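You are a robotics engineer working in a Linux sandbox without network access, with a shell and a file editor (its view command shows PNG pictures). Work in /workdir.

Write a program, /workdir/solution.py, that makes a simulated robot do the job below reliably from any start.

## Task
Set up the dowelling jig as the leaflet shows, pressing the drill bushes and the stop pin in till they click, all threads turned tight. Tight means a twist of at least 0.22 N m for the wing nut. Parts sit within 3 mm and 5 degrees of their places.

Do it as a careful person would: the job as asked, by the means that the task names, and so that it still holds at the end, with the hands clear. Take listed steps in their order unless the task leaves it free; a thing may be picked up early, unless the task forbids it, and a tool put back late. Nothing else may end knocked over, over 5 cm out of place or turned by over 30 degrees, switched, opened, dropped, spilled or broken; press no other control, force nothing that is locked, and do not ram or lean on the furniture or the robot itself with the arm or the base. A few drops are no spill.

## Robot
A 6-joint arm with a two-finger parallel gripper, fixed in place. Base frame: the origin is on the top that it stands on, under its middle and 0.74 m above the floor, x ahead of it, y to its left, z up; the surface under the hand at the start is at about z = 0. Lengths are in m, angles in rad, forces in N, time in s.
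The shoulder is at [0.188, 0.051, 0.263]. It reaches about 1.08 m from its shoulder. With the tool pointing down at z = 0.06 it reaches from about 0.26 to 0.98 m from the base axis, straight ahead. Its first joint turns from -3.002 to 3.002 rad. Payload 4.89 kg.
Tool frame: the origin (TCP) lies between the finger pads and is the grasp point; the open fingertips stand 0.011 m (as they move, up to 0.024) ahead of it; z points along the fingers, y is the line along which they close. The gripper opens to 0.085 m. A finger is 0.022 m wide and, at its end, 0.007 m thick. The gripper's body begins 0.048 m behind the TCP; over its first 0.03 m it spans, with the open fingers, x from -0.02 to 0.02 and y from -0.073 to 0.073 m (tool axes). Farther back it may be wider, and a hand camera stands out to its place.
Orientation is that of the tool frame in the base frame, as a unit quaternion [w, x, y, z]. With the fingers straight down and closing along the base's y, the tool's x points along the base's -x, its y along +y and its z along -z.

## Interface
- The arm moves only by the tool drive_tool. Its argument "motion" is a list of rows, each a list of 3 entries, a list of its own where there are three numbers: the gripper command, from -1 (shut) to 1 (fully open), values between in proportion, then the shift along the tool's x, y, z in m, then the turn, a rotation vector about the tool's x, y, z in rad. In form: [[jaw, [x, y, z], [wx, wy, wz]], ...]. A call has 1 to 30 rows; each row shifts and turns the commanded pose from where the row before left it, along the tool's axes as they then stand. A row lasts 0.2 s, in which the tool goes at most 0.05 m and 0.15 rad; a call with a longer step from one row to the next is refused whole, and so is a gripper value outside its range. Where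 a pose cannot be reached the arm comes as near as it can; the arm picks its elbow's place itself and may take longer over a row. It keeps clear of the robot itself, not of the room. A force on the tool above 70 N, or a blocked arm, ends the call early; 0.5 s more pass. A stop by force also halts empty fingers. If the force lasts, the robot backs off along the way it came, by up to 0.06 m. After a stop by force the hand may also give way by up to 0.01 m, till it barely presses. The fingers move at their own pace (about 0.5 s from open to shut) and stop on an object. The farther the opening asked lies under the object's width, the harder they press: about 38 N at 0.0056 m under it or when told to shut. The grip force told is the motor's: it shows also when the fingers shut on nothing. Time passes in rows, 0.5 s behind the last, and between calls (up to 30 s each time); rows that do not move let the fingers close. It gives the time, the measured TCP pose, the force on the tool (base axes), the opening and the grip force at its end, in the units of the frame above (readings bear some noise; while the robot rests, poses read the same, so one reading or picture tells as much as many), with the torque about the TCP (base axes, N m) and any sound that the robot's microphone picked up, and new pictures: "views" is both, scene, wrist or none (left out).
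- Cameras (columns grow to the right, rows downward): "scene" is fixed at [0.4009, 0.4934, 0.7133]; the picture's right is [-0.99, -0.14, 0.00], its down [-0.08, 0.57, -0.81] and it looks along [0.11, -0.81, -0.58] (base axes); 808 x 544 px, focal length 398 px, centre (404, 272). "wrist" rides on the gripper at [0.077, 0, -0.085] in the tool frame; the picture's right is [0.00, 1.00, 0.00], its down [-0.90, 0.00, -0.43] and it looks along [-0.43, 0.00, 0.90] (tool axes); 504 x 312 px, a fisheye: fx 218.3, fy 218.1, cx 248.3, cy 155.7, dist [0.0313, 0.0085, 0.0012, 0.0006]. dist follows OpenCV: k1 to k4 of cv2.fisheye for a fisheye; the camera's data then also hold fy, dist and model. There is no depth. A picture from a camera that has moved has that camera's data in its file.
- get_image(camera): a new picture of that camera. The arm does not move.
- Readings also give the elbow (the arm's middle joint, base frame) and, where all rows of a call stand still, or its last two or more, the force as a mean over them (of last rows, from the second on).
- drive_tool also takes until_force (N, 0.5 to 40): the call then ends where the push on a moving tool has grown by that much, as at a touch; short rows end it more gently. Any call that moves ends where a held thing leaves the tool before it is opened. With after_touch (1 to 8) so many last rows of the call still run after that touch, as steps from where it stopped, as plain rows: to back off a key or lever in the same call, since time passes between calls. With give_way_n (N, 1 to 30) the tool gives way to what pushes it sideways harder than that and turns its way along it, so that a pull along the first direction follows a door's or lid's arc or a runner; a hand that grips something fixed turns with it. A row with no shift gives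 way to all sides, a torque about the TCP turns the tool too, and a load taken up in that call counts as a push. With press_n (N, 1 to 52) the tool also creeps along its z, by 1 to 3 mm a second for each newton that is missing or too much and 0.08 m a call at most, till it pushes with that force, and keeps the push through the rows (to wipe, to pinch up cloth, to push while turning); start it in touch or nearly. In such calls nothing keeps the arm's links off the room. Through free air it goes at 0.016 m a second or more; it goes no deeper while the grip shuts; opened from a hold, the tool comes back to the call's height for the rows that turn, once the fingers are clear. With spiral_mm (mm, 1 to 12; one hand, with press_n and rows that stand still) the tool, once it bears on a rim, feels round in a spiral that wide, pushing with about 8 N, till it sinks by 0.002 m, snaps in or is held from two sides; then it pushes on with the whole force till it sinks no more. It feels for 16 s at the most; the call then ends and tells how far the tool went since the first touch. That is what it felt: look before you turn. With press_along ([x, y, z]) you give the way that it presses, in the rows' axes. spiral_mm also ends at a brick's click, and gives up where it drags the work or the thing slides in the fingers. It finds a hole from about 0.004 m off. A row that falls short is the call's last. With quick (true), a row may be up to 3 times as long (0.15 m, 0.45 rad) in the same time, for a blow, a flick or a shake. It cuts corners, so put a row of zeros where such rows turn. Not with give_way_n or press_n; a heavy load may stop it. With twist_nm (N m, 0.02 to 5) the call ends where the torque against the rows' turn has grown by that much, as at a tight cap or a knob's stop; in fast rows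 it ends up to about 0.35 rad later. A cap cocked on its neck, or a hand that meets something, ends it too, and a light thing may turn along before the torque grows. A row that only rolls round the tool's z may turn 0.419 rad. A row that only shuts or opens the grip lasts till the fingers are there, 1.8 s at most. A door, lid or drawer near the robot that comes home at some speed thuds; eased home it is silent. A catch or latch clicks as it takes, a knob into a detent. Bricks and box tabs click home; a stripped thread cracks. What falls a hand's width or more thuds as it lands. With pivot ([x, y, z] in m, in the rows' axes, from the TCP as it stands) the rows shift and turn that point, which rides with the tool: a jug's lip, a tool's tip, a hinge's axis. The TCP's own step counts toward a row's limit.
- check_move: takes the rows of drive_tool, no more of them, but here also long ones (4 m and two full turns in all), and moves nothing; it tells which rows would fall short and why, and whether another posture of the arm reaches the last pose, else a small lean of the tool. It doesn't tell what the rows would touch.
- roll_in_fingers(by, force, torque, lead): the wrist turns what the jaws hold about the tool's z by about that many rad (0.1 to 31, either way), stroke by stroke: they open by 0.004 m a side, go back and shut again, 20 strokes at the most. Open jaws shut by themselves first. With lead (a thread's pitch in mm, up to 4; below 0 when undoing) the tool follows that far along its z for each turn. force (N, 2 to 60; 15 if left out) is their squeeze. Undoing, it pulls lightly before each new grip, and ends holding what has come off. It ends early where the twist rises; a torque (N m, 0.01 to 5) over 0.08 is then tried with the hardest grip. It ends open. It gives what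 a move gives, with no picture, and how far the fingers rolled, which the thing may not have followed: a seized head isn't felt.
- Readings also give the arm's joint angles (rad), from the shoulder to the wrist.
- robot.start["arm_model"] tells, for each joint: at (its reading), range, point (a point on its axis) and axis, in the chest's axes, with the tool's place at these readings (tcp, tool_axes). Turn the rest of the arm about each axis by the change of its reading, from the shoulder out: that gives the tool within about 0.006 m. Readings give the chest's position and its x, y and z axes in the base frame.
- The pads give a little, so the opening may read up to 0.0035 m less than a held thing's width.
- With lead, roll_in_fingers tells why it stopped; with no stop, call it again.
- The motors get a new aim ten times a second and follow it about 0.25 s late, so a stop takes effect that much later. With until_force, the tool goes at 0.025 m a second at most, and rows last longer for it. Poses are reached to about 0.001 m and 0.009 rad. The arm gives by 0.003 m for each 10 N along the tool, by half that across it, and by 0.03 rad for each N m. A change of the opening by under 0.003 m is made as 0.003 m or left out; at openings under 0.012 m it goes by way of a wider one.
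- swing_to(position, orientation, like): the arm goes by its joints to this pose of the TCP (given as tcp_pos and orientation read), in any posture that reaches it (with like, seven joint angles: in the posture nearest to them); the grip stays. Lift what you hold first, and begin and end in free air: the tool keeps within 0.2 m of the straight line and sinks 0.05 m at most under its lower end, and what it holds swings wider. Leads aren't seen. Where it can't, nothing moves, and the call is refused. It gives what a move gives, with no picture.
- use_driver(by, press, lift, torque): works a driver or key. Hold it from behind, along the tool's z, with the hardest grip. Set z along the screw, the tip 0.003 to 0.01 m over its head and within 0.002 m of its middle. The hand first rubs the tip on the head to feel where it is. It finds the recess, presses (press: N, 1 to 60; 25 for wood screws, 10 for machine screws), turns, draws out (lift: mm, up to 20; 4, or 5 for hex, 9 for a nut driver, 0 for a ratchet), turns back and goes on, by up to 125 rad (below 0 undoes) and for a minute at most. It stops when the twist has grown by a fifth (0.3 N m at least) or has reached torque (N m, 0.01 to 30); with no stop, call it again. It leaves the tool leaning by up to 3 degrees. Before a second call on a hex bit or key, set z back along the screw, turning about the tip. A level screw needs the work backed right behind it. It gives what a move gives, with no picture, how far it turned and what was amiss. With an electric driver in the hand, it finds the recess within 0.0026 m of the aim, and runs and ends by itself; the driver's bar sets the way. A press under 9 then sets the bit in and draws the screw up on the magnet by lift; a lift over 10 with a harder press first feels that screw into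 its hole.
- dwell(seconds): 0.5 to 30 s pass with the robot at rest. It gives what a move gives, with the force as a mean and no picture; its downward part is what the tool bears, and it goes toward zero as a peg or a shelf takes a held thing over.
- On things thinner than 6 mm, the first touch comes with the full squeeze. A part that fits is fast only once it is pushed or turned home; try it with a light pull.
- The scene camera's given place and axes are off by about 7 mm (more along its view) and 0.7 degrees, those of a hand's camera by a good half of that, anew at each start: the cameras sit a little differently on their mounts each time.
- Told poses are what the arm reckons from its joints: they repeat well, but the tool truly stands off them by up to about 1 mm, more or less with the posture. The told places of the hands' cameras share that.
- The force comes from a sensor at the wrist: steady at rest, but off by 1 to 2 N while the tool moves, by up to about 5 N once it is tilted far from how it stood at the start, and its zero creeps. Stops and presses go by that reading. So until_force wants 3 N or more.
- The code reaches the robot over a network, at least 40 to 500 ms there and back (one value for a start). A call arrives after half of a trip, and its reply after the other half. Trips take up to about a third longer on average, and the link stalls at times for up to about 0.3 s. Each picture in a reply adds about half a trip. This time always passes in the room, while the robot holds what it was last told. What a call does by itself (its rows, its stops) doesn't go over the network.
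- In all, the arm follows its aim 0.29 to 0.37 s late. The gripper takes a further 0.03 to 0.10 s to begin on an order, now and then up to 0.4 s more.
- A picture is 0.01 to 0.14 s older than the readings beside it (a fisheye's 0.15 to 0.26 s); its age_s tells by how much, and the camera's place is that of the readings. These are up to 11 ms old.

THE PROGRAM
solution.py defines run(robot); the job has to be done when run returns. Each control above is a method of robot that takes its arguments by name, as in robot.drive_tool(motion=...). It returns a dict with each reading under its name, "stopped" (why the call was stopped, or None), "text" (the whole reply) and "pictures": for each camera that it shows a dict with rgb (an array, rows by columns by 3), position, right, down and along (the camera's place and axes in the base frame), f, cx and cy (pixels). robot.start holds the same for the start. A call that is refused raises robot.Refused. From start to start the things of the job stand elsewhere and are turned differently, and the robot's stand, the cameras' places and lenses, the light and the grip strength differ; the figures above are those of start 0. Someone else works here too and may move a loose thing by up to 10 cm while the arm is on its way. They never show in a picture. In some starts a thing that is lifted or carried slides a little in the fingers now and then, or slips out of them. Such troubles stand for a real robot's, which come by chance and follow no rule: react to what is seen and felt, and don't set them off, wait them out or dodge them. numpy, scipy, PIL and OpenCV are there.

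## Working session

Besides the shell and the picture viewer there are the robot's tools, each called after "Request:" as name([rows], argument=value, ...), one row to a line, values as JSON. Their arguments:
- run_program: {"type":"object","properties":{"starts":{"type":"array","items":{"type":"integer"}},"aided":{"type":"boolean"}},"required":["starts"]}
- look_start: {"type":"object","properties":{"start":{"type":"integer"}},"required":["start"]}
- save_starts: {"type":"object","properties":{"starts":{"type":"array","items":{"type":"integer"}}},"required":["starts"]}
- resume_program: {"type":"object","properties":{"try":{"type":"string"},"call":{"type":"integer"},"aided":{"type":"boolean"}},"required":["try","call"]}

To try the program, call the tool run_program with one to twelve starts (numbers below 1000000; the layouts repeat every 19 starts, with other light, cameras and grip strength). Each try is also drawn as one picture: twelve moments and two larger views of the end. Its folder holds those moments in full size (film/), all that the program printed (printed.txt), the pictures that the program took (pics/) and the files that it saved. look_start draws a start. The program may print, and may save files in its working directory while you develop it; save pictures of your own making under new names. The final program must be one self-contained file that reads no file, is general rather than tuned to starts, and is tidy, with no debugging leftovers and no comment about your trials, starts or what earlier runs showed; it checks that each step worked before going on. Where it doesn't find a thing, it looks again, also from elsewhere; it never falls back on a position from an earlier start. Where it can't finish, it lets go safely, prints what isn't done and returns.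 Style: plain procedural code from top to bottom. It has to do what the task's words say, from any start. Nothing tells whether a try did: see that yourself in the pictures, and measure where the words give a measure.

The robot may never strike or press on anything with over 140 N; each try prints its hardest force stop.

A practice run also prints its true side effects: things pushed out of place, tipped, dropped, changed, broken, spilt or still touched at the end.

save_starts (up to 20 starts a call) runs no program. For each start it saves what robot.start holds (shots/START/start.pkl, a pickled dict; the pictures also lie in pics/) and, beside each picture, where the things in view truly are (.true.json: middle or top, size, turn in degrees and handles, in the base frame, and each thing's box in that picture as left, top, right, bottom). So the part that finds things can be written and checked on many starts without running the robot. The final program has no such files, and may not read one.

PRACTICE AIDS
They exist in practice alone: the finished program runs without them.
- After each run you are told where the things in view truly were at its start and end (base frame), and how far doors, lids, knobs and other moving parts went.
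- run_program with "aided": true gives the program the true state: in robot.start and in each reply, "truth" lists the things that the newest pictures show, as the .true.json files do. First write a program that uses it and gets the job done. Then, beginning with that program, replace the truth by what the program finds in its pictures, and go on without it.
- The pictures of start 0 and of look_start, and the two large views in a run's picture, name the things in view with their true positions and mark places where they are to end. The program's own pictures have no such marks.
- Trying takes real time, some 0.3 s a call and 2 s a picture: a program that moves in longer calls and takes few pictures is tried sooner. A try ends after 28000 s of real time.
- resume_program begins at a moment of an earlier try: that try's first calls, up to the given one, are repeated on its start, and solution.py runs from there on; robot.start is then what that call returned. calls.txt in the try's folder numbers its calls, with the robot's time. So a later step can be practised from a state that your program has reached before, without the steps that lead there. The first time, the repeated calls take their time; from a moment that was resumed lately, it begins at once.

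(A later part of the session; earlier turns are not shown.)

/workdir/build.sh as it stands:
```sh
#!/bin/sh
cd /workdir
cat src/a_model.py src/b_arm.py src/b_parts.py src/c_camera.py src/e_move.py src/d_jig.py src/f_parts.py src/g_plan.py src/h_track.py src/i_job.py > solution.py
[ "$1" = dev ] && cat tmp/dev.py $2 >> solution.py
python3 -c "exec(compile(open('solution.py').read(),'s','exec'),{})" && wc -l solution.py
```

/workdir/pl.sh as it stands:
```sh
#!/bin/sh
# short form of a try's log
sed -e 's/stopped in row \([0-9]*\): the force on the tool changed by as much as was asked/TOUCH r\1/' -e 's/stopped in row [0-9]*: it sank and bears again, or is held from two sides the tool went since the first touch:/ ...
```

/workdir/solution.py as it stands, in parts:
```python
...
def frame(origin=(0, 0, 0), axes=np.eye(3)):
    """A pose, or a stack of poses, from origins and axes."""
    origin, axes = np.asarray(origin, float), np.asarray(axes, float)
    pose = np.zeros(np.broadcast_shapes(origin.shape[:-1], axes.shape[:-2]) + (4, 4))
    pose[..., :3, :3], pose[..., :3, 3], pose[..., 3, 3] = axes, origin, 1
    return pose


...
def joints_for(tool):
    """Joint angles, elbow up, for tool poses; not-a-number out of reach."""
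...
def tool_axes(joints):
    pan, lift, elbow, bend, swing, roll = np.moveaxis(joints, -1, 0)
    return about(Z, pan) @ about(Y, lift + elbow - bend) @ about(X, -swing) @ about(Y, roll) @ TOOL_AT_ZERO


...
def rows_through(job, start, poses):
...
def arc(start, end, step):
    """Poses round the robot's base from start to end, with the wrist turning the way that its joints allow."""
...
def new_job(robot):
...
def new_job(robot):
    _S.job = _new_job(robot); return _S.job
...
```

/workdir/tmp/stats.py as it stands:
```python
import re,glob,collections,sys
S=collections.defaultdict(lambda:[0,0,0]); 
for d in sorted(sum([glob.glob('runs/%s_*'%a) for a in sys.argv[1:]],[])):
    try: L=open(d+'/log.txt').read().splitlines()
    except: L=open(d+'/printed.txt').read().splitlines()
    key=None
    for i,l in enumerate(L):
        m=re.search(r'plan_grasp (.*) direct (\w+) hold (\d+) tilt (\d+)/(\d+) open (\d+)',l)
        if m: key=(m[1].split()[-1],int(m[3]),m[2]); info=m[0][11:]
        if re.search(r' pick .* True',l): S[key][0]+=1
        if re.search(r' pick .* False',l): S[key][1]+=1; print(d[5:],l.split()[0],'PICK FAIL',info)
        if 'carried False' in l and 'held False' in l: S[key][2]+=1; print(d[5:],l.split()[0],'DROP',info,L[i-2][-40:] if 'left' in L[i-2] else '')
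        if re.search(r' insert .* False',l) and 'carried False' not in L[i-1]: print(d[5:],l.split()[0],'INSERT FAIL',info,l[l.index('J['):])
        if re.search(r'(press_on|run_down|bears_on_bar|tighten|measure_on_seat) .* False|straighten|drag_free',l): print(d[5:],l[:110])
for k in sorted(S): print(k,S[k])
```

Request:
run_program(starts=[9501,9506,9510,9512,9513,9514,9516,9517,9508,9505,9518,9509])

```text
start 9501: the program ran to its end; ended at 1414 s after 770 calls; force stops 0; side effects: none; picture: runs/045_start9501/film.png
truly, at the start (base frame, m): jig riser middle [0.811, -0.352, 0.012], turned 19.0 degrees; jig riser middle [0.676, -0.279, 0.012], turned -152.0 degrees; guide bar middle [0.707, -0.184, 0.011], turned -46.0 degrees; red drill bush middle [0.365, 0.012, 0.012], turned 153.0 degrees; yellow drill bush middle [0.348, -0.204, 0.013], turned -52.0 degrees; blue drill bush middle [0.289, -0.14, 0.016], turned -154.0 degrees; stop pin middle [0.493, -0.014, 0.009], turned 19.0 degrees; wing nut middle [0.928, -0.459, 0.009], turned -172.0 degrees; wing nut middle [0.707, -0.462, 0.009], turned -68.0 degrees; jig leaflet middle [0.295, -0.363, 0.133], turned 132.0 degrees; layout dye tin middle [0.41, -0.69, 0.568], turned 137.0 degrees
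truly, at the end (base frame, m): jig riser middle [0.452, -0.242, 0.03], turned 19.0 degrees; guide bar middle [0.529, -0.319, 0.053], turned 135.0 degrees; red drill bush middle [0.563, -0.353, 0.06], turned 30.0 degrees; yellow drill bush middle [0.529, -0.319, 0.06], turned -15.0 degrees; blue drill bush middle [0.495, -0.285, 0.06], turned 90.0 degrees; stop pin middle [0.612, -0.322, 0.023], turned 11.0 degrees; wing nut middle [0.451, -0.242, 0.075], turned -56.0 degrees; wing nut middle [0.607, -0.397, 0.075], turned -177.0 degrees; jig leaflet middle [0.295, -0.363, 0.133], turned 132.0 degrees
The jig is set up.
real 2033 s

start 9506: the program ran to its end; ended at 1435 s after 662 calls; force stops 0; side effects: none; picture: runs/045_start9506/film.png
truly, at the start (base frame, m): jig riser middle [0.192, -0.83, 0.012], turned 175.0 degrees; jig riser middle [0.13, -0.835, 0.012], turned -64.0 degrees; guide bar middle [0.289, -0.6, 0.011], turned -90.0 degrees; red drill bush middle [0.218, -0.218, 0.012], turned 68.0 degrees; yellow drill bush middle [0.251, -0.581, 0.013], turned -89.0 degrees; blue drill bush middle [0.379, -0.537, 0.016], turned -62.0 degrees; stop pin middle [0.297, -0.314, 0.009], turned -60.0 degrees; wing nut middle [0.152, -0.924, 0.009], turned -29.0 degrees; wing nut middle [0.301, -0.798, 0.009], turned 176.0 degrees
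truly, at the end (base frame, m): guide bar middle [0.146, -0.599, 0.053], turned 90.0 degrees; red drill bush middle [0.147, -0.647, 0.06], turned 61.0 degrees; yellow drill bush middle [0.146, -0.599, 0.06], turned -61.0 degrees; blue drill bush middle [0.146, -0.551, 0.06], turned -87.0 degrees; stop pin middle [0.204, -0.66, 0.023], turned -44.0 degrees; wing nut middle [0.147, -0.49, 0.075], turned -176.0 degrees; wing nut middle [0.147, -0.71, 0.075], turned -40.0 degrees; jig leaflet middle [-0.116, -0.549, 0.133], turned 96.0 degrees
The jig is set up.
real 2129 s

start 9510: the program ran to its end; ended at 1309 s after 700 calls; force stops 1, the hardest at 70 N; side effects: none; picture: runs/045_start9510/film.png
truly, at the start (base frame, m): jig riser middle [0.49, -0.105, 0.012], turned -108.0 degrees; jig riser middle [0.865, -0.106, 0.012], turned -157.0 degrees; guide bar middle [0.577, -0.156, 0.011], turned 0.0 degrees; red drill bush middle [0.356, -0.42, 0.012], turned -78.0 degrees; yellow drill bush middle [0.369, -0.076, 0.013], turned -67.0 degrees; blue drill bush middle [0.54, -0.4, 0.016], turned -33.0 degrees; stop pin middle [0.643, -0.091, 0.009], turned 122.0 degrees; wing nut middle [0.93, -0.388, 0.009], turned 123.0 degrees; wing nut middle [0.926, -0.277, 0.009], turned -156.0 degrees
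truly, at the end (base frame, m): jig riser middle [0.49, -0.302, 0.03], turned 174.0 degrees; guide bar middle [0.6, -0.302, 0.053], turned -180.0 degrees; red drill bush middle [0.648, -0.302, 0.06], turned 105.0 degrees; yellow drill bush middle [0.6, -0.302, 0.06], turned 120.0 degrees; blue drill bush middle [0.552, -0.302, 0.06], turned -32.0 degrees; stop pin middle [0.66, -0.245, 0.023], turned 26.0 degrees; wing nut middle [0.71, -0.302, 0.075], turned 170.0 degrees; wing nut middle [0.49, -0.302, 0.075], turned 154.0 degrees; jig leaflet middle [0.656, -0.541, 0.133], turned 178.0 degrees
The jig is set up.
real 1885 s

start 9512: the program ran to its end; ended at 1243 s after 694 calls; force stops 0; side effects: none; picture: runs/045_start9512/film.png
truly, at the start (base frame, m): jig riser middle [0.375, -0.068, 0.012], turned 80.0 degrees; jig riser middle [0.406, -0.135, 0.012], turned -69.0 degrees; guide bar middle [0.563, -0.542, 0.011], turned 153.0 degrees; red drill bush middle [0.491, -0.366, 0.012], turned 132.0 degrees; yellow drill bush middle [0.83, -0.441, 0.013], turned -151.0 degrees; blue drill bush middle [0.791, -0.351, 0.016], turned 85.0 degrees; stop pin middle [0.776, -0.6, 0.009], turned 165.0 degrees; wing nut middle [0.34, -0.23, 0.009], turned 85.0 degrees; wing nut middle [0.416, -0.245, 0.009], turned 17.0 degrees
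truly, at the end (base frame, m): jig riser middle [0.524, -0.169, 0.03], turned 82.0 degrees; jig riser middle [0.68, -0.324, 0.03], turned -62.0 degrees; guide bar middle [0.602, -0.247, 0.053], turned -45.0 degrees; red drill bush middle [0.568, -0.213, 0.06], turned 134.0 degrees; yellow drill bush middle [0.602, -0.247, 0.06], turned -74.0 degrees; blue drill bush middle [0.636, -0.281, 0.06], turned 79.0 degrees; stop pin middle [0.52, -0.244, 0.023], turned -119.0 degrees; wing nut middle [0.68, -0.324, 0.075], turned 80.0 degrees; wing nut middle [0.525, -0.168, 0.075], turned 173.0 degrees; jig leaflet middle [0.706, -0.015, 0.133], turned -34.0 degrees
The jig is set up.
real 1895 s

start 9513: the program ran to its end; ended at 1130 s after 613 calls; force stops 0; side effects: none; picture: runs/045_start9513/film.png
truly, at the start (base frame, m): jig riser middle [0.334, 0.104, 0.012], turned -155.0 degrees; jig riser middle [0.408, -0.162, 0.012], turned -179.0 degrees; guide bar middle [0.486, -0.371, 0.011], turned -50.0 degrees; red drill bush middle [0.647, -0.459, 0.012], turned 36.0 degrees; yellow drill bush middle [0.648, -0.098, 0.013], turned 77.0 degrees; blue drill bush middle [0.849, -0.318, 0.016], turned 117.0 degrees; stop pin middle [0.751, -0.512, 0.009], turned -70.0 degrees; wing nut middle [0.283, -0.264, 0.009], turned -67.0 degrees; wing nut middle [0.483, 0.018, 0.009], turned -78.0 degrees; layout dye tin middle [0.721, 0.195, 0.568], turned -43.0 degrees; jig leaflet middle [0.793, 0.008, 0.133], turned -36.0 degrees
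truly, at the end (base frame, m): jig riser middle [0.68, -0.253, 0.03], turned -177.0 degrees; jig riser middle [0.525, -0.098, 0.03], turned -161.0 degrees; guide bar middle [0.603, -0.176, 0.053], turned -45.0 degrees; red drill bush middle [0.569, -0.142, 0.06], turned -75.0 degrees; yellow drill bush middle [0.603, -0.176, 0.06], turned -106.0 degrees; blue drill bush middle [0.637, -0.21, 0.06], turned 119.0 degrees; stop pin middle [0.52, -0.173, 0.023], turned -75.0 degrees; wing nut middle [0.68, -0.253, 0.075], turned 77.0 degrees; wing nut middle [0.525, -0.098, 0.075], turned -174.0 degrees; jig leaflet middle [0.793, 0.008, 0.133], turned -36.0 degrees
The jig is set up.
real 1774 s

start 9514: the program ran to its end; ended at 1511 s after 769 calls; force stops 0; side effects: none; picture: runs/045_start9514/film.png
truly, at the start (base frame, m): jig riser middle [1.026, -0.184, 0.012], turned 68.0 degrees; jig riser middle [0.861, -0.256, 0.012], turned -137.0 degrees; guide bar middle [0.654, -0.007, 0.011], turned -2.0 degrees; red drill bush middle [0.591, -0.096, 0.012], turned -68.0 degrees; yellow drill bush middle [0.405, -0.437, 0.013], turned -135.0 degrees; blue drill bush middle [0.361, -0.349, 0.016], turned -41.0 degrees; stop pin middle [0.482, -0.083, 0.009], turned -99.0 degrees; wing nut middle [0.94, -0.291, 0.009], turned 167.0 degrees; wing nut middle [0.629, -0.152, 0.009], turned -169.0 degrees
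truly, at the end (base frame, m): jig riser middle [0.709, -0.252, 0.03], turned 74.0 degrees; jig riser middle [0.491, -0.252, 0.03], turned -138.0 degrees; guide bar middle [0.601, -0.252, 0.053], turned 180.0 degrees; red drill bush middle [0.649, -0.252, 0.06], turned 119.0 degrees; yellow drill bush middle [0.601, -0.252, 0.06], turned 120.0 degrees; blue drill bush middle [0.553, -0.252, 0.06], turned -3.0 degrees; stop pin middle [0.66, -0.195, 0.023], turned 30.0 degrees; wing nut middle [0.49, -0.252, 0.075], turned -114.0 degrees; wing nut middle [0.71, -0.252, 0.075], turned 12.0 degrees; jig leaflet middle [0.719, -0.49, 0.133], turned -171.0 degrees
The jig is set up.
real 1993 s

start 9516: the program ran to its end; ended at 1374 s after 767 calls; force stops 0; side effects: none; picture: runs/045_start9516/film.png
truly, at the start (base frame, m): jig riser middle [0.686, -0.264, 0.012], turned -54.0 degrees; jig riser middle [0.981, -0.057, 0.012], turned 129.0 degrees; guide bar middle [0.757, 0.079, 0.011], turned -174.0 degrees; red drill bush middle [0.367, 0.054, 0.012], turned -116.0 degrees; yellow drill bush middle [0.383, -0.303, 0.013], turned -37.0 degrees; blue drill bush middle [0.44, 0.042, 0.016], turned -61.0 degrees; stop pin middle [0.414, -0.147, 0.009], turned -77.0 degrees; wing nut middle [1.036, -0.21, 0.009], turned -72.0 degrees; wing nut middle [0.827, -0.068, 0.009], turned 54.0 degrees
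truly, at the end (base frame, m): jig riser middle [0.489, -0.152, 0.03], turned -53.0 degrees; jig riser middle [0.711, -0.152, 0.03], turned 116.0 degrees; guide bar middle [0.6, -0.152, 0.053], turned -180.0 degrees; red drill bush middle [0.648, -0.152, 0.06], turned 120.0 degrees; yellow drill bush middle [0.6, -0.152, 0.06], turned 133.0 degrees; blue drill bush middle [0.552, -0.152, 0.06], turned -75.0 degrees; stop pin middle [0.66, -0.095, 0.023], turned -130.0 degrees; wing nut middle [0.71, -0.152, 0.075], turned -172.0 degrees; wing nut middle [0.49, -0.152, 0.075], turned -128.0 degrees; jig leaflet middle [0.686, -0.419, 0.133], turned 177.0 degrees
The jig is set up.
real 1985 s

start 9517: the program ran to its end; ended at 296 s after 822 calls; force stops 0; side effects: none; picture: runs/045_start9517/film.png
truly, at the start (base frame, m): jig riser middle [0.394, -0.754, 0.012], turned 169.0 degrees; jig riser middle [0.426, -0.812, 0.012], turned 90.0 degrees; guide bar middle [0.353, -0.503, 0.011], turned -44.0 degrees; red drill bush middle [-0.057, -0.407, 0.012], turned 59.0 degrees; yellow drill bush middle [0.342, -0.348, 0.013], turned 49.0 degrees; blue drill bush middle [0.095, -0.233, 0.016], turned -153.0 degrees; stop pin middle [0.127, -0.592, 0.009], turned 104.0 degrees; wing nut middle [0.352, -0.421, 0.009], turned -69.0 degrees; wing nut middle [0.488, -0.464, 0.009], turned 159.0 degrees
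truly, at the end (base frame, m): jig riser middle [0.394, -0.754, 0.012], turned 169.0 degrees; jig riser middle [0.426, -0.812, 0.012], turned 90.0 degrees; guide bar middle [0.353, -0.503, 0.011], turned -44.0 degrees; red drill bush middle [-0.057, -0.407, 0.012], turned 59.0 degrees; yellow drill bush middle [0.342, -0.348, 0.013], turned 49.0 degrees; blue drill bush middle [0.095, -0.233, 0.016], turned -153.0 degrees; stop pin middle [0.127, -0.592, 0.009], turned 104.0 degrees; wing nut middle [0.352, -0.421, 0.009], turned -69.0 degrees; wing nut middle [0.488, -0.464, 0.009], turned 159.0 degrees; jig leaflet middle [0.153, -0.859, 0.133], turned 123.0 degrees
Nothing is done: the jig was not found.
real 382 s

start 9508: the program ran to its end; ended at 1422 s after 833 calls; force stops 0; side effects: none; picture: runs/045_start9508/film.png
truly, at the start (base frame, m): jig riser middle [0.394, 0.073, 0.012], turned 168.0 degrees; jig riser middle [0.295, -0.212, 0.012], turned 77.0 degrees; guide bar middle [0.439, -0.368, 0.011], turned -81.0 degrees; red drill bush middle [0.683, -0.348, 0.012], turned 19.0 degrees; yellow drill bush middle [0.792, -0.397, 0.02], turned -178.0 degrees; blue drill bush middle [0.724, -0.556, 0.016], turned -55.0 degrees; stop pin middle [0.746, -0.487, 0.009], turned 45.0 degrees; wing nut middle [0.246, -0.117, 0.009], turned 53.0 degrees; wing nut middle [0.407, -0.009, 0.009], turned -77.0 degrees; jig leaflet middle [0.738, 0.027, 0.133], turned -33.0 degrees
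truly, at the end (base frame, m): jig riser middle [0.68, -0.254, 0.03], turned 161.0 degrees; jig riser middle [0.526, -0.098, 0.03], turned 108.0 degrees; guide bar middle [0.603, -0.176, 0.053], turned -45.0 degrees; red drill bush middle [0.569, -0.142, 0.06], turned 168.0 degrees; yellow drill bush middle [0.603, -0.176, 0.06], turned -175.0 degrees; blue drill bush middle [0.636, -0.21, 0.06], turned -43.0 degrees; stop pin middle [0.52, -0.173, 0.023], turned -75.0 degrees; wing nut middle [0.68, -0.253, 0.075], turned 45.0 degrees; wing nut middle [0.525, -0.098, 0.075], turned -99.0 degrees; jig leaflet middle [0.738, 0.027, 0.133], turned -33.0 degrees
The jig is set up.
real 2016 s

start 9505: the program ran to its end; ended at 1330 s after 737 calls; force stops 0; side effects: none; picture: runs/045_start9505/film.png
truly, at the start (base frame, m): jig riser middle [0.781, -0.44, 0.012], turned 4.0 degrees; jig riser middle [0.565, -0.025, 0.012], turned -138.0 degrees; guide bar middle [0.596, -0.148, 0.011], turned -4.0 degrees; red drill bush middle [0.503, -0.062, 0.012], turned -69.0 degrees; yellow drill bush middle [0.437, -0.388, 0.013], turned -118.0 degrees; blue drill bush middle [0.369, -0.204, 0.016], turned 76.0 degrees; stop pin middle [0.363, -0.321, 0.009], turned -97.0 degrees; wing nut middle [0.552, -0.392, 0.009], turned 34.0 degrees; wing nut middle [0.753, -0.049, 0.009], turned 73.0 degrees
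truly, at the end (base frame, m): jig riser middle [0.44, -0.302, 0.03], turned -23.0 degrees; guide bar middle [0.55, -0.302, 0.053], turned -180.0 degrees; red drill bush middle [0.598, -0.301, 0.06], turned 106.0 degrees; yellow drill bush middle [0.55, -0.302, 0.06], turned -91.0 degrees; blue drill bush middle [0.502, -0.302, 0.06], turned 77.0 degrees; stop pin middle [0.61, -0.245, 0.023], turned 45.0 degrees; wing nut middle [0.66, -0.302, 0.075], turned 66.0 degrees; wing nut middle [0.44, -0.302, 0.075], turned 135.0 degrees; jig leaflet middle [0.605, -0.592, 0.133], turned -176.0 degrees
The jig is set up.
real 1896 s

start 9518: the program ran to its end; ended at 1347 s after 744 calls; force stops 0; side effects: none; picture: runs/045_start9518/film.png
truly, at the start (base frame, m): jig riser middle [0.656, -0.112, 0.012], turned -81.0 degrees; jig riser middle [0.783, -0.124, 0.012], turned -12.0 degrees; guide bar middle [0.545, 0.026, 0.011], turned 93.0 degrees; red drill bush middle [0.476, -0.067, 0.012], turned -93.0 degrees; yellow drill bush middle [0.4, -0.363, 0.013], turned -57.0 degrees; blue drill bush middle [0.34, -0.422, 0.016], turned -91.0 degrees; stop pin middle [0.404, -0.064, 0.009], turned 33.0 degrees; wing nut middle [0.798, -0.291, 0.009], turned -92.0 degrees; wing nut middle [0.661, -0.332, 0.009], turned 160.0 degrees; jig leaflet middle [0.599, -0.52, 0.133], turned 173.0 degrees
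truly, at the end (base frame, m): jig riser middle [0.66, -0.251, 0.03], turned -74.0 degrees; jig riser middle [0.44, -0.252, 0.03], turned -47.0 degrees; guide bar middle [0.55, -0.252, 0.053], turned 180.0 degrees; red drill bush middle [0.598, -0.252, 0.06], turned 121.0 degrees; yellow drill bush middle [0.55, -0.252, 0.06], turned -15.0 degrees; blue drill bush middle [0.502, -0.251, 0.06], turned -70.0 degrees; stop pin middle [0.61, -0.195, 0.023], turned 45.0 degrees; wing nut middle [0.44, -0.252, 0.075], turned -54.0 degrees; wing nut middle [0.66, -0.252, 0.075], turned 170.0 degrees; jig leaflet middle [0.599, -0.52, 0.133], turned 173.0 degrees
The jig is set up.
real 1891 s

start 9509: the program ran to its end; ended at 1451 s after 668 calls; force stops 0; side effects: none; picture: runs/045_start9509/film.png
truly, at the start (base frame, m): jig riser middle [0.941, -0.01, 0.012], turned 134.0 degrees; jig riser middle [0.786, -0.289, 0.012], turned 94.0 degrees; guide bar middle [0.541, 0.033, 0.011], turned 168.0 degrees; red drill bush middle [0.203, -0.12, 0.012], turned -64.0 degrees; yellow drill bush middle [0.25, -0.3, 0.013], turned 91.0 degrees; blue drill bush middle [0.42, -0.25, 0.016], turned 158.0 degrees; stop pin middle [0.428, -0.087, 0.009], turned 60.0 degrees; wing nut middle [0.814, -0.085, 0.009], turned -123.0 degrees; wing nut middle [0.64, -0.283, 0.009], turned -47.0 degrees; jig leaflet middle [0.584, -0.478, 0.133], turned 173.0 degrees
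truly, at the end (base frame, m): jig riser middle [0.71, -0.202, 0.03], turned 114.0 degrees; jig riser middle [0.49, -0.202, 0.03], turned 108.0 degrees; guide bar middle [0.6, -0.202, 0.053], turned 180.0 degrees; red drill bush middle [0.648, -0.202, 0.06], turned 94.0 degrees; yellow drill bush middle [0.6, -0.202, 0.06], turned 134.0 degrees; blue drill bush middle [0.552, -0.202, 0.06], turned -180.0 degrees; stop pin middle [0.66, -0.145, 0.023], turned 45.0 degrees; wing nut middle [0.49, -0.202, 0.075], turned -101.0 degrees; wing nut middle [0.71, -0.202, 0.075], turned -146.0 degrees; jig leaflet middle [0.584, -0.478, 0.133], turned 173.0 degrees
The jig is set up.
real 2112 s
```

```bash
cd /workdir; ./pl.sh 045_start9517 200 | head -30; head -30 runs/045_start9517/calls.txt | cut -c1-150; ./pl.sh 045_start9517 200 | grep -v CHK | head -30; echo; ./pl.sh 045_start9510 200 | grep -n -B8 -A8 -i -e "exceed" -e "70 N" -e "blocked" -e "above" | head -60; python3 tmp/stats.py 045 | grep -v "^("
```

```text
   9    10s   CHK would fall short: row 2, 3, 4, 5, 6, 7, 8, 9, 10, 11, 12, 13, 14, 15, 16, 17 (row 2: joint 4 at its end (1 is 
  10    10s   CHK would fall short: row 2, 3, 4, 5, 6, 7, 8, 9, 10, 11, 12, 13, 14, 15, 16, 17 (row 2: joint 4 at its end (1 is 
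  11    10s   CHK would fall short: row 2, 3, 4, 5, 6, 7, 8, 9, 10, 11, 12, 13, 14, 15, 16, 17 (row 2: joint 4 at its end (1 is 
  12    10s   CHK would fall short: row 2, 3, 4, 5, 6, 7, 8, 9, 10, 11, 12, 13, 14, 15, 16, 17 (row 2: joint 4 at its end (1 is 
  12    10s   travel failed [ 215.64 -551.16  220.03] [-1.62  0.24  1.95  2.3   1.38  2.06]
  13    10s   CHK would fall short: row 2, 3, 4, 5, 6, 7, 8, 9, 10, 11, 12, 13, 14, 15, 16, 17, 18, 19 (row 2: joint 4 at its en
  14    10s   CHK would fall short: row 2, 3, 4, 5, 6, 7, 8, 9, 10, 11, 12, 13, 14, 15, 16, 17, 18, 19 (row 2: joint 4 at its en
  15    10s   CHK would fall short: row 2, 3, 4, 5, 6, 7, 8, 9, 10, 11, 12, 13, 14, 15, 16, 17, 18, 19 (row 2: joint 4 at its en
  16    10s   CHK would fall short: row 2, 3, 4, 5, 6, 7, 8, 9, 10, 11, 12, 13, 14, 15, 16, 17, 18, 19 (row 2: joint 4 at its en
  16    10s   travel failed [ 237.15 -530.43  220.03] [-1.54  0.2   2.04  2.43  1.47  2.66]
  17    10s   CHK would fall short: row 2, 3, 4, 5, 6, 7, 8, 9, 10, 11, 12, 13, 14, 15, 16, 17 (row 2: joint 4 at its end (1 is 
  18    10s   CHK would fall short: row 2, 3, 4, 5, 6, 7, 8, 9, 10, 11, 12, 13, 14, 15, 16, 17 (row 2: joint 4 at its end (1 is 
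  19    10s   CHK would fall short: row 2, 3, 4, 5, 6, 7, 8, 9, 10, 11, 12, 13, 14, 15, 16, 17 (row 2: joint 4 at its end (1 is 
  20    10s   CHK would fall short: row 2, 3, 4, 5, 6, 7, 8, 9, 10, 11, 12, 13, 14, 15, 16, 17 (row 2: joint 4 at its end (1 is 
  20    10s   travel failed [ 240.39 -536.87  222.76] [-1.49  0.22  2.01  2.44  1.57  2.16]
  21    10s   CHK would fall short: row 1, 2, 3, 4, 5, 6, 7, 8, 9, 10, 11, 12, 13, 14, 15, 16, 17 (row 1: joint 4 at its end (1 
  22    10s   CHK would fall short: row 1, 2, 3, 4, 5, 6, 7, 8, 9, 10, 11, 12, 13, 14, 15, 16, 17 (row 1: joint 4 at its end (1 
  23    10s   CHK would fall short: row 1, 2, 3, 4, 5, 6, 7, 8, 9, 10, 11, 12, 13, 14, 15, 16, 17 (row 1: joint 4 at its end (1 
  24    10s   CHK would fall short: row 1, 2, 3, 4, 5, 6, 7, 8, 9, 10, 11, 12, 13, 14, 15, 16, 17 (row 1: joint 4 at its end (1 
  25    10s   CHK would fall short: row 3, 4, 5, 6, 7, 8, 9, 10, 11, 12, 13, 14, 15, 16, 17 (row 3: joint 4 at its end (1 is at 
  26    10s   CHK would fall short: row 3, 4, 5, 6, 7, 8, 9, 10, 11, 12, 13, 14, 15, 16, 17 (row 3: joint 4 at its end (1 is at 
  27    10s   CHK would fall short: row 3, 4, 5, 6, 7, 8, 9, 10, 11, 12, 13, 14, 15, 16, 17 (row 3: joint 4 at its end (1 is at 
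  28    10s   CHK would fall short: row 3, 4, 5, 6, 7, 8, 9, 10, 11, 12, 13, 14, 15, 16, 17 (row 3: joint 4 at its end (1 is at 
  29    10s   CHK would fall short: row 2, 3, 4, 5, 6, 7, 8, 9, 10, 11, 12, 13, 14, 15, 16, 17, 18, 19 (row 2: joint 4 at its en
  30    10s   CHK would fall short: row 2, 3, 4, 5, 6, 7, 8, 9, 10, 11, 12, 13, 14, 15, 16, 17, 18, 19 (row 2: joint 4 at its en
  31    10s   CHK would fall short: row 2, 3, 4, 5, 6, 7, 8, 9, 10, 11, 12, 13, 14, 15, 16, 17, 18, 19 (row 2: joint 4 at its en
  32    10s   CHK would fall short: row 2, 3, 4, 5, 6, 7, 8, 9, 10, 11, 12, 13, 14, 15, 16, 17, 18, 19 (row 2: joint 4 at its en
  33    10s   CHK would fall short: row 3, 4, 5, 6, 7, 8, 9, 10, 11, 12, 13, 14, 15, 16, 17 (row 3: joint 4 at its end (1 is at 
  34    10s   CHK would fall short: row 3, 4, 5, 6, 7, 8, 9, 10, 11, 12, 13, 14, 15, 16, 17 (row 3: joint 4 at its end (1 is at 
  35    10s   CHK would fall short: row 3, 4, 5, 6, 7, 8, 9, 10, 11, 12, 13, 14, 15, 16, 17 (row 3: joint 4 at its end (1 is at 
1 0.2 s get_image
2 1.5 s drive_tool
3 1.8 s get_image
4 4.1 s check_move
5 7.4 s drive_tool
6 8.6 s swing_to
7 9.7 s drive_tool
8 10.0 s get_image
9 11.3 s check_move
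10 11.5 s check_move
11 11.8 s check_move
12 12.1 s check_move
13 12.5 s check_move
14 12.8 s check_move
15 13.1 s check_move
16 13.4 s check_move
17 13.7 s check_move
18 14.0 s check_move
19 14.3 s check_move
20 14.6 s check_move
21 14.8 s check_move
22 15.1 s check_move
23 15.4 s check_move
24 15.7 s check_move
25 16.0 s check_move
26 16.3 s check_move
27 16.6 s check_move
28 16.9 s check_move
29 17.2 s check_move
30 17.4 s check_move
  12    10s   travel failed [ 215.64 -551.16  220.03] [-1.62  0.24  1.95  2.3   1.38  2.06]
  16    10s   travel failed [ 237.15 -530.43  220.03] [-1.54  0.2   2.04  2.43  1.47  2.66]
  20    10s   travel failed [ 240.39 -536.87  222.76] [-1.49  0.22  2.01  2.44  1.57  2.16]
 209    73s   travel failed [ 333.29 -522.32  152.8 ] [-1.1   0.49  1.99  2.73  2.12 -1.67]
 213    73s   travel failed [ 325.46 -513.82  152.39] [-1.1   0.49  1.97  2.62  2.15 -2.22]
 217    73s   travel failed [ 312.24 -501.37  149.59] [-1.14  0.45  2.15  2.99  2.07 -2.29]
 274    99s  find_jig  False  
 286   109s   travel failed [ 215.64 -551.16  220.03] [-1.62  0.24  1.95  2.3   1.38  2.06]
 290   109s   travel failed [ 237.15 -530.43  220.03] [-1.54  0.2   2.04  2.43  1.47  2.66]
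 294   109s   travel failed [ 240.39 -536.87  222.76] [-1.49  0.22  2.01  2.44  1.57  2.16]
 483   172s   travel failed [ 333.29 -522.32  152.8 ] [-1.1   0.49  1.99  2.73  2.12 -1.67]
 487   172s   travel failed [ 325.46 -513.82  152.39] [-1.1   0.49  1.97  2.62  2.15 -2.22]
 491   172s   travel failed [ 312.24 -501.37  149.59] [-1.14  0.45  2.15  2.99  2.07 -2.29]
 548   198s  find_jig  False  
 560   207s   travel failed [ 217.64 -551.16  220.03] [-1.61  0.24  1.95  2.3   1.38  2.06]
 564   207s   travel failed [ 239.15 -530.43  220.03] [-1.53  0.2   2.04  2.43  1.47  2.67]
 568   207s   travel failed [ 242.39 -536.87  222.76] [-1.48  0.22  2.01  2.44  1.57  2.16]
 757   270s   travel failed [ 335.29 -522.32  152.8 ] [-1.1   0.49  1.98  2.73  2.12 -1.67]
 761   270s   travel failed [ 327.46 -513.82  152.39] [-1.09  0.49  1.97  2.61  2.15 -2.21]
 765   270s   travel failed [ 314.24 -501.37  149.59] [-1.14  0.46  2.15  2.99  2.07 -2.28]
 822   296s  find_jig  False  

146- 676  1258s   pick stop pin True J[ -43.1 -187.9   69.1] tilt 90 sc 0.49
147- 680  1266s    carried True held True
148- 682  1267s    . {uf: 5} z 52.8 F [-0.7, 1.2, 2.2] Tz 0.16 w 18.0 q -0.52 TOUCH r8
149- 683  1269s    . {pn: 8} z 51.6 F [-1.2, 1.3, 4.7] Tz 0.23 w 18.0 q -0.52 
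150- 684  1271s    . {pn: 8 sp: 4} z 45.0 F [0.1, -0.7, 2.9] Tz 0.19 w 18.0 q -0.47 SANK [-0.0001, 0.001, -0.0058]
151- 684  1280s   insert stop pin True J[-59.4 -33.6  27.7] tilt 2 
152- 692  1293s     . {uf: 4} z 71.7 F [0.4, -1.2, 1.8] Tz -0.02 w 0.0 q 0.45 TOUCH r20
153- 693  1298s     . {pn: 15} z 71.6 F [-0.3, 0.3, 14.4] Tz -0.02 w 0.0 q 0.45 
154: 694  1300s     . {pn: 28} z 66.2 F [-0.1, -0.7, 2.9] Tz -0.03 w 0.0 q 0.45 stopped in row 4: the force on the tool passed its limit at 70 N (the readings are from af heard: snap
155- 696  1305s    press_on stop pin True J[-59.4 -33.6  27.7] tilt 2 
156- 696  1305s   press_home stop pin True J[-60. -33.  23.] tilt 0 
157- 696  1305s  fit stop pin True J[-60. -33.  23.] tilt 0 
045_start9501  375   691s   measure_on_seat wing nut False J[110.2  24.4  83.3] tilt 0 sc 0.24
045_start9501 620 DROP blue bush direct True hold 0 tilt 15/15 open 12 the held thing left the tool heard: thud
045_start9505 205 PICK FAIL wing nut direct True hold 0 tilt 30/60 open 12
045_start9508 100 PICK FAIL riser direct True hold 0 tilt 15/15 open 12
045_start9508 515 PICK FAIL red bush direct False hold 3 tilt 6/96 open 12
045_start9508  571   991s   drag_free red bush None J[181.1 -57.1  10.3] tilt 73 
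045_start9508  624  1078s   drag_free red bush None J[183.8 -54.6  10.3] tilt 73 
045_start9512  227   382s   measure_on_seat wing nut False J[-110.4   24.1   83.2] tilt 0 sc 0.15
045_start9512 439 PICK FAIL red bush direct True hold 0 tilt 60/30 open 12
045_start9516 200 PICK FAIL wing nut direct True hold 0 tilt 30/60 open 12
045_start9516 304 INSERT FAIL wing nut direct True hold 0 tilt 0/0 open 12 J[-110.3   22.9  104.8] tilt 1 
045_start9516 700 DROP stop pin direct False hold 3 tilt 0/90 open 12 the held thing left the tool heard: thud
```

View /workdir/runs/045_start9517/film.png

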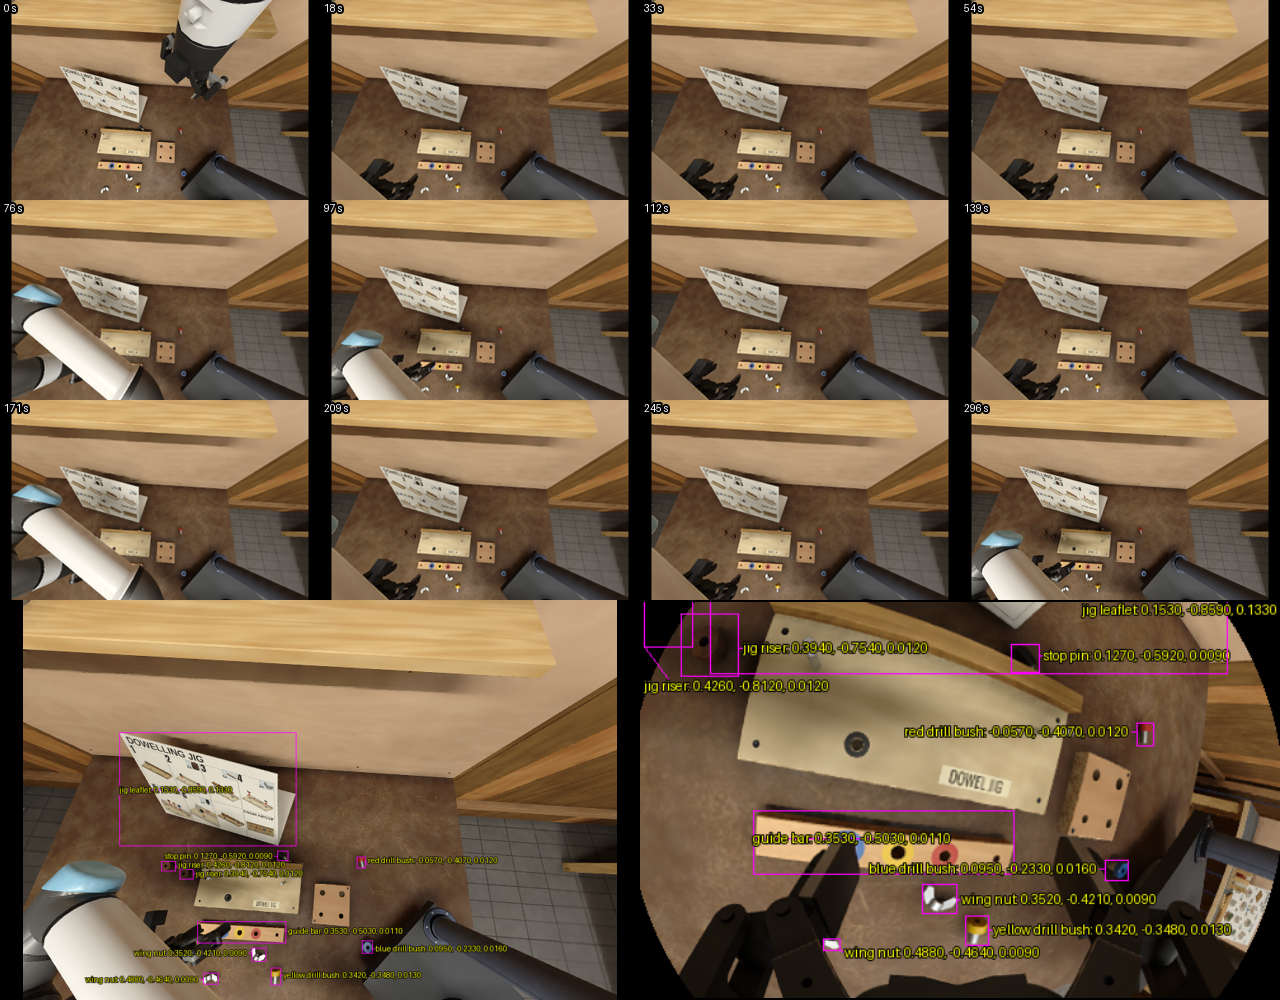

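```bash
cd /workdir && ./build.sh && cat >> solution.py <<'E'


def run(robot):
    np.set_printoptions(precision=2, suppress=True)
    job = new_job(robot) if "wrist" in robot.start["pictures"] else None
    print(robot.start["text"][:900]); print(job.limits); print(joints_for(job.tool))
    j = np.array([-1.62, 0.24, 1.95, 2.3, 1.38, 2.06])
    goal = frame((.21564, -.55116, .22003), tool_axes(j))
    poses = arc(job.tool, goal, 0.04)
    print(joints_for(poses))
    print(robot.check_move(motion=rows_through(job, job.tool, poses))["text"])
    print(robot.check_move(motion=rows_through(job, job.tool, [job.tool] * 2))["text"])
E
```

```text
1631 solution.py
```

Request:
resume_program(try="045_start9517", call=8, aided=true)

```text
start 9517: the program crashed; ended at 11 s after 1 calls; force stops 0; side effects: none; picture: runs/046_start9517/film.png
truly, at the start (base frame, m): jig riser middle [0.394, -0.754, 0.012], turned 169.0 degrees; jig riser middle [0.426, -0.812, 0.012], turned 90.0 degrees; guide bar middle [0.353, -0.503, 0.011], turned -44.0 degrees; red drill bush middle [-0.057, -0.407, 0.012], turned 59.0 degrees; yellow drill bush middle [0.342, -0.348, 0.013], turned 49.0 degrees; blue drill bush middle [0.095, -0.233, 0.016], turned -153.0 degrees; stop pin middle [0.127, -0.592, 0.009], turned 104.0 degrees; wing nut middle [0.352, -0.421, 0.009], turned -69.0 degrees; wing nut middle [0.488, -0.464, 0.009], turned 159.0 degrees
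truly, at the end (base frame, m): jig riser middle [0.394, -0.754, 0.012], turned 169.0 degrees; jig riser middle [0.426, -0.812, 0.012], turned 90.0 degrees; guide bar middle [0.353, -0.503, 0.011], turned -44.0 degrees; red drill bush middle [-0.057, -0.407, 0.012], turned 59.0 degrees; yellow drill bush middle [0.342, -0.348, 0.013], turned 49.0 degrees; blue drill bush middle [0.095, -0.233, 0.016], turned -153.0 degrees; stop pin middle [0.127, -0.592, 0.009], turned 104.0 degrees; wing nut middle [0.352, -0.421, 0.009], turned -69.0 degrees; wing nut middle [0.488, -0.464, 0.009], turned 159.0 degrees; jig leaflet middle [0.153, -0.859, 0.133], turned 123.0 degrees
taken
[[-2.97  2.97]
 [-1.66  1.95]
 [ 0.03  2.86]
 [-1.15  4.76]
 [-2.97  2.97]
 [-3.05  3.05]]
[-1.26  0.33  1.56  1.94  1.79 -1.79]
[[-1.27  0.33  1.57  1.95  1.78 -1.68]
 [-1.28  0.32  1.58  1.96  1.76 -1.56]
 [-1.29  0.32  1.59  1.97  1.75 -1.45]
 [-1.3   0.32  1.6   1.98  1.74 -1.34]
 [-1.31  0.31  1.62  1.99  1.73 -1.22]
 [-1.32  0.31  1.63  2.    1.72 -1.11]
 [-1.33  0.31  1.64  2.01  1.7  -0.99]
 [-1.34  0.3   1.65  2.02  1.69 -0.88]
 [-1.35  0.3   1.66  2.03  1.68 -0.77]
 [-1.36  0.3   1.67  2.04  1.67 -0.65]
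 [-1.37  0.29  1.68  2.05  1.66 -0.54]
 [-1.38  0.29  1.7   2.06  1.64 -0.43]
 [-1.39  0.29  1.71  2.07  1.63 -0.31]
 [-1.4   0.28  1.72  2.08  1.62 -0.2 ]
 [-1.41  0.28  1.73  2.09  1.61 -0.09]
 [-1.42  0.28  1.74  2.1   1.6   0.03]
 [-1.43  0.27  1.76  2.11  1.58  0.14]
 [-1.44  0.27  1.77  2.12  1.57  0.26]
 [-1.45  0.27  1.78  2.13  1.56  0.37]
 [-1.46  0.27  1.79  2.14  1.55  0.48]
 [-1.48  0.26  1.8   2.15  1.54  0.6 ]
 [-1.49  0.26  1.82  2.17  1.52  0.71]
 [-1.5   0.26  1.83  2.18  1.51  0.82]
 [-1.51  0.26  1.84  2.19  1.5   0.94]
 [-1.52  0.25  1.85  2.2   1.49  1.05]
 [-1.53  0.25  1.86  2.21  1.48  1.16]
 [-1.54  0.25  1.88  2.22  1.46  1.27]
 [-1.55  0.25  1.89  2.24  1.45  1.39]
 [-1.56  0.25  1.9   2.25  1.44  1.5 ]
 [-1.57  0.25  1.91  2.26  1.43  1.61]
 [-1.58  0.24  1.92  2.27  1.42  1.73]
 [-1.59  0.24  1.94  2.29  1.4   1.84]
 [-1.6   0.24  1.95  2.3   1.39  1.95]
 [-1.61  0.24  1.96  2.31  1.38  2.07]]
Traceback (most recent call last):
  File "solution.py", line 1642, in run
    print(robot.check_move(motion=rows_through(job, job.tool, poses))["text"])
          ~~~~~~~~~~~~~~~~^^^^^^^^^^^^^^^^^^^^^^^^^^^^^^^^^^^^^^^^^^^
Refused: the rows must be a list of 1 to 30 entries
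```

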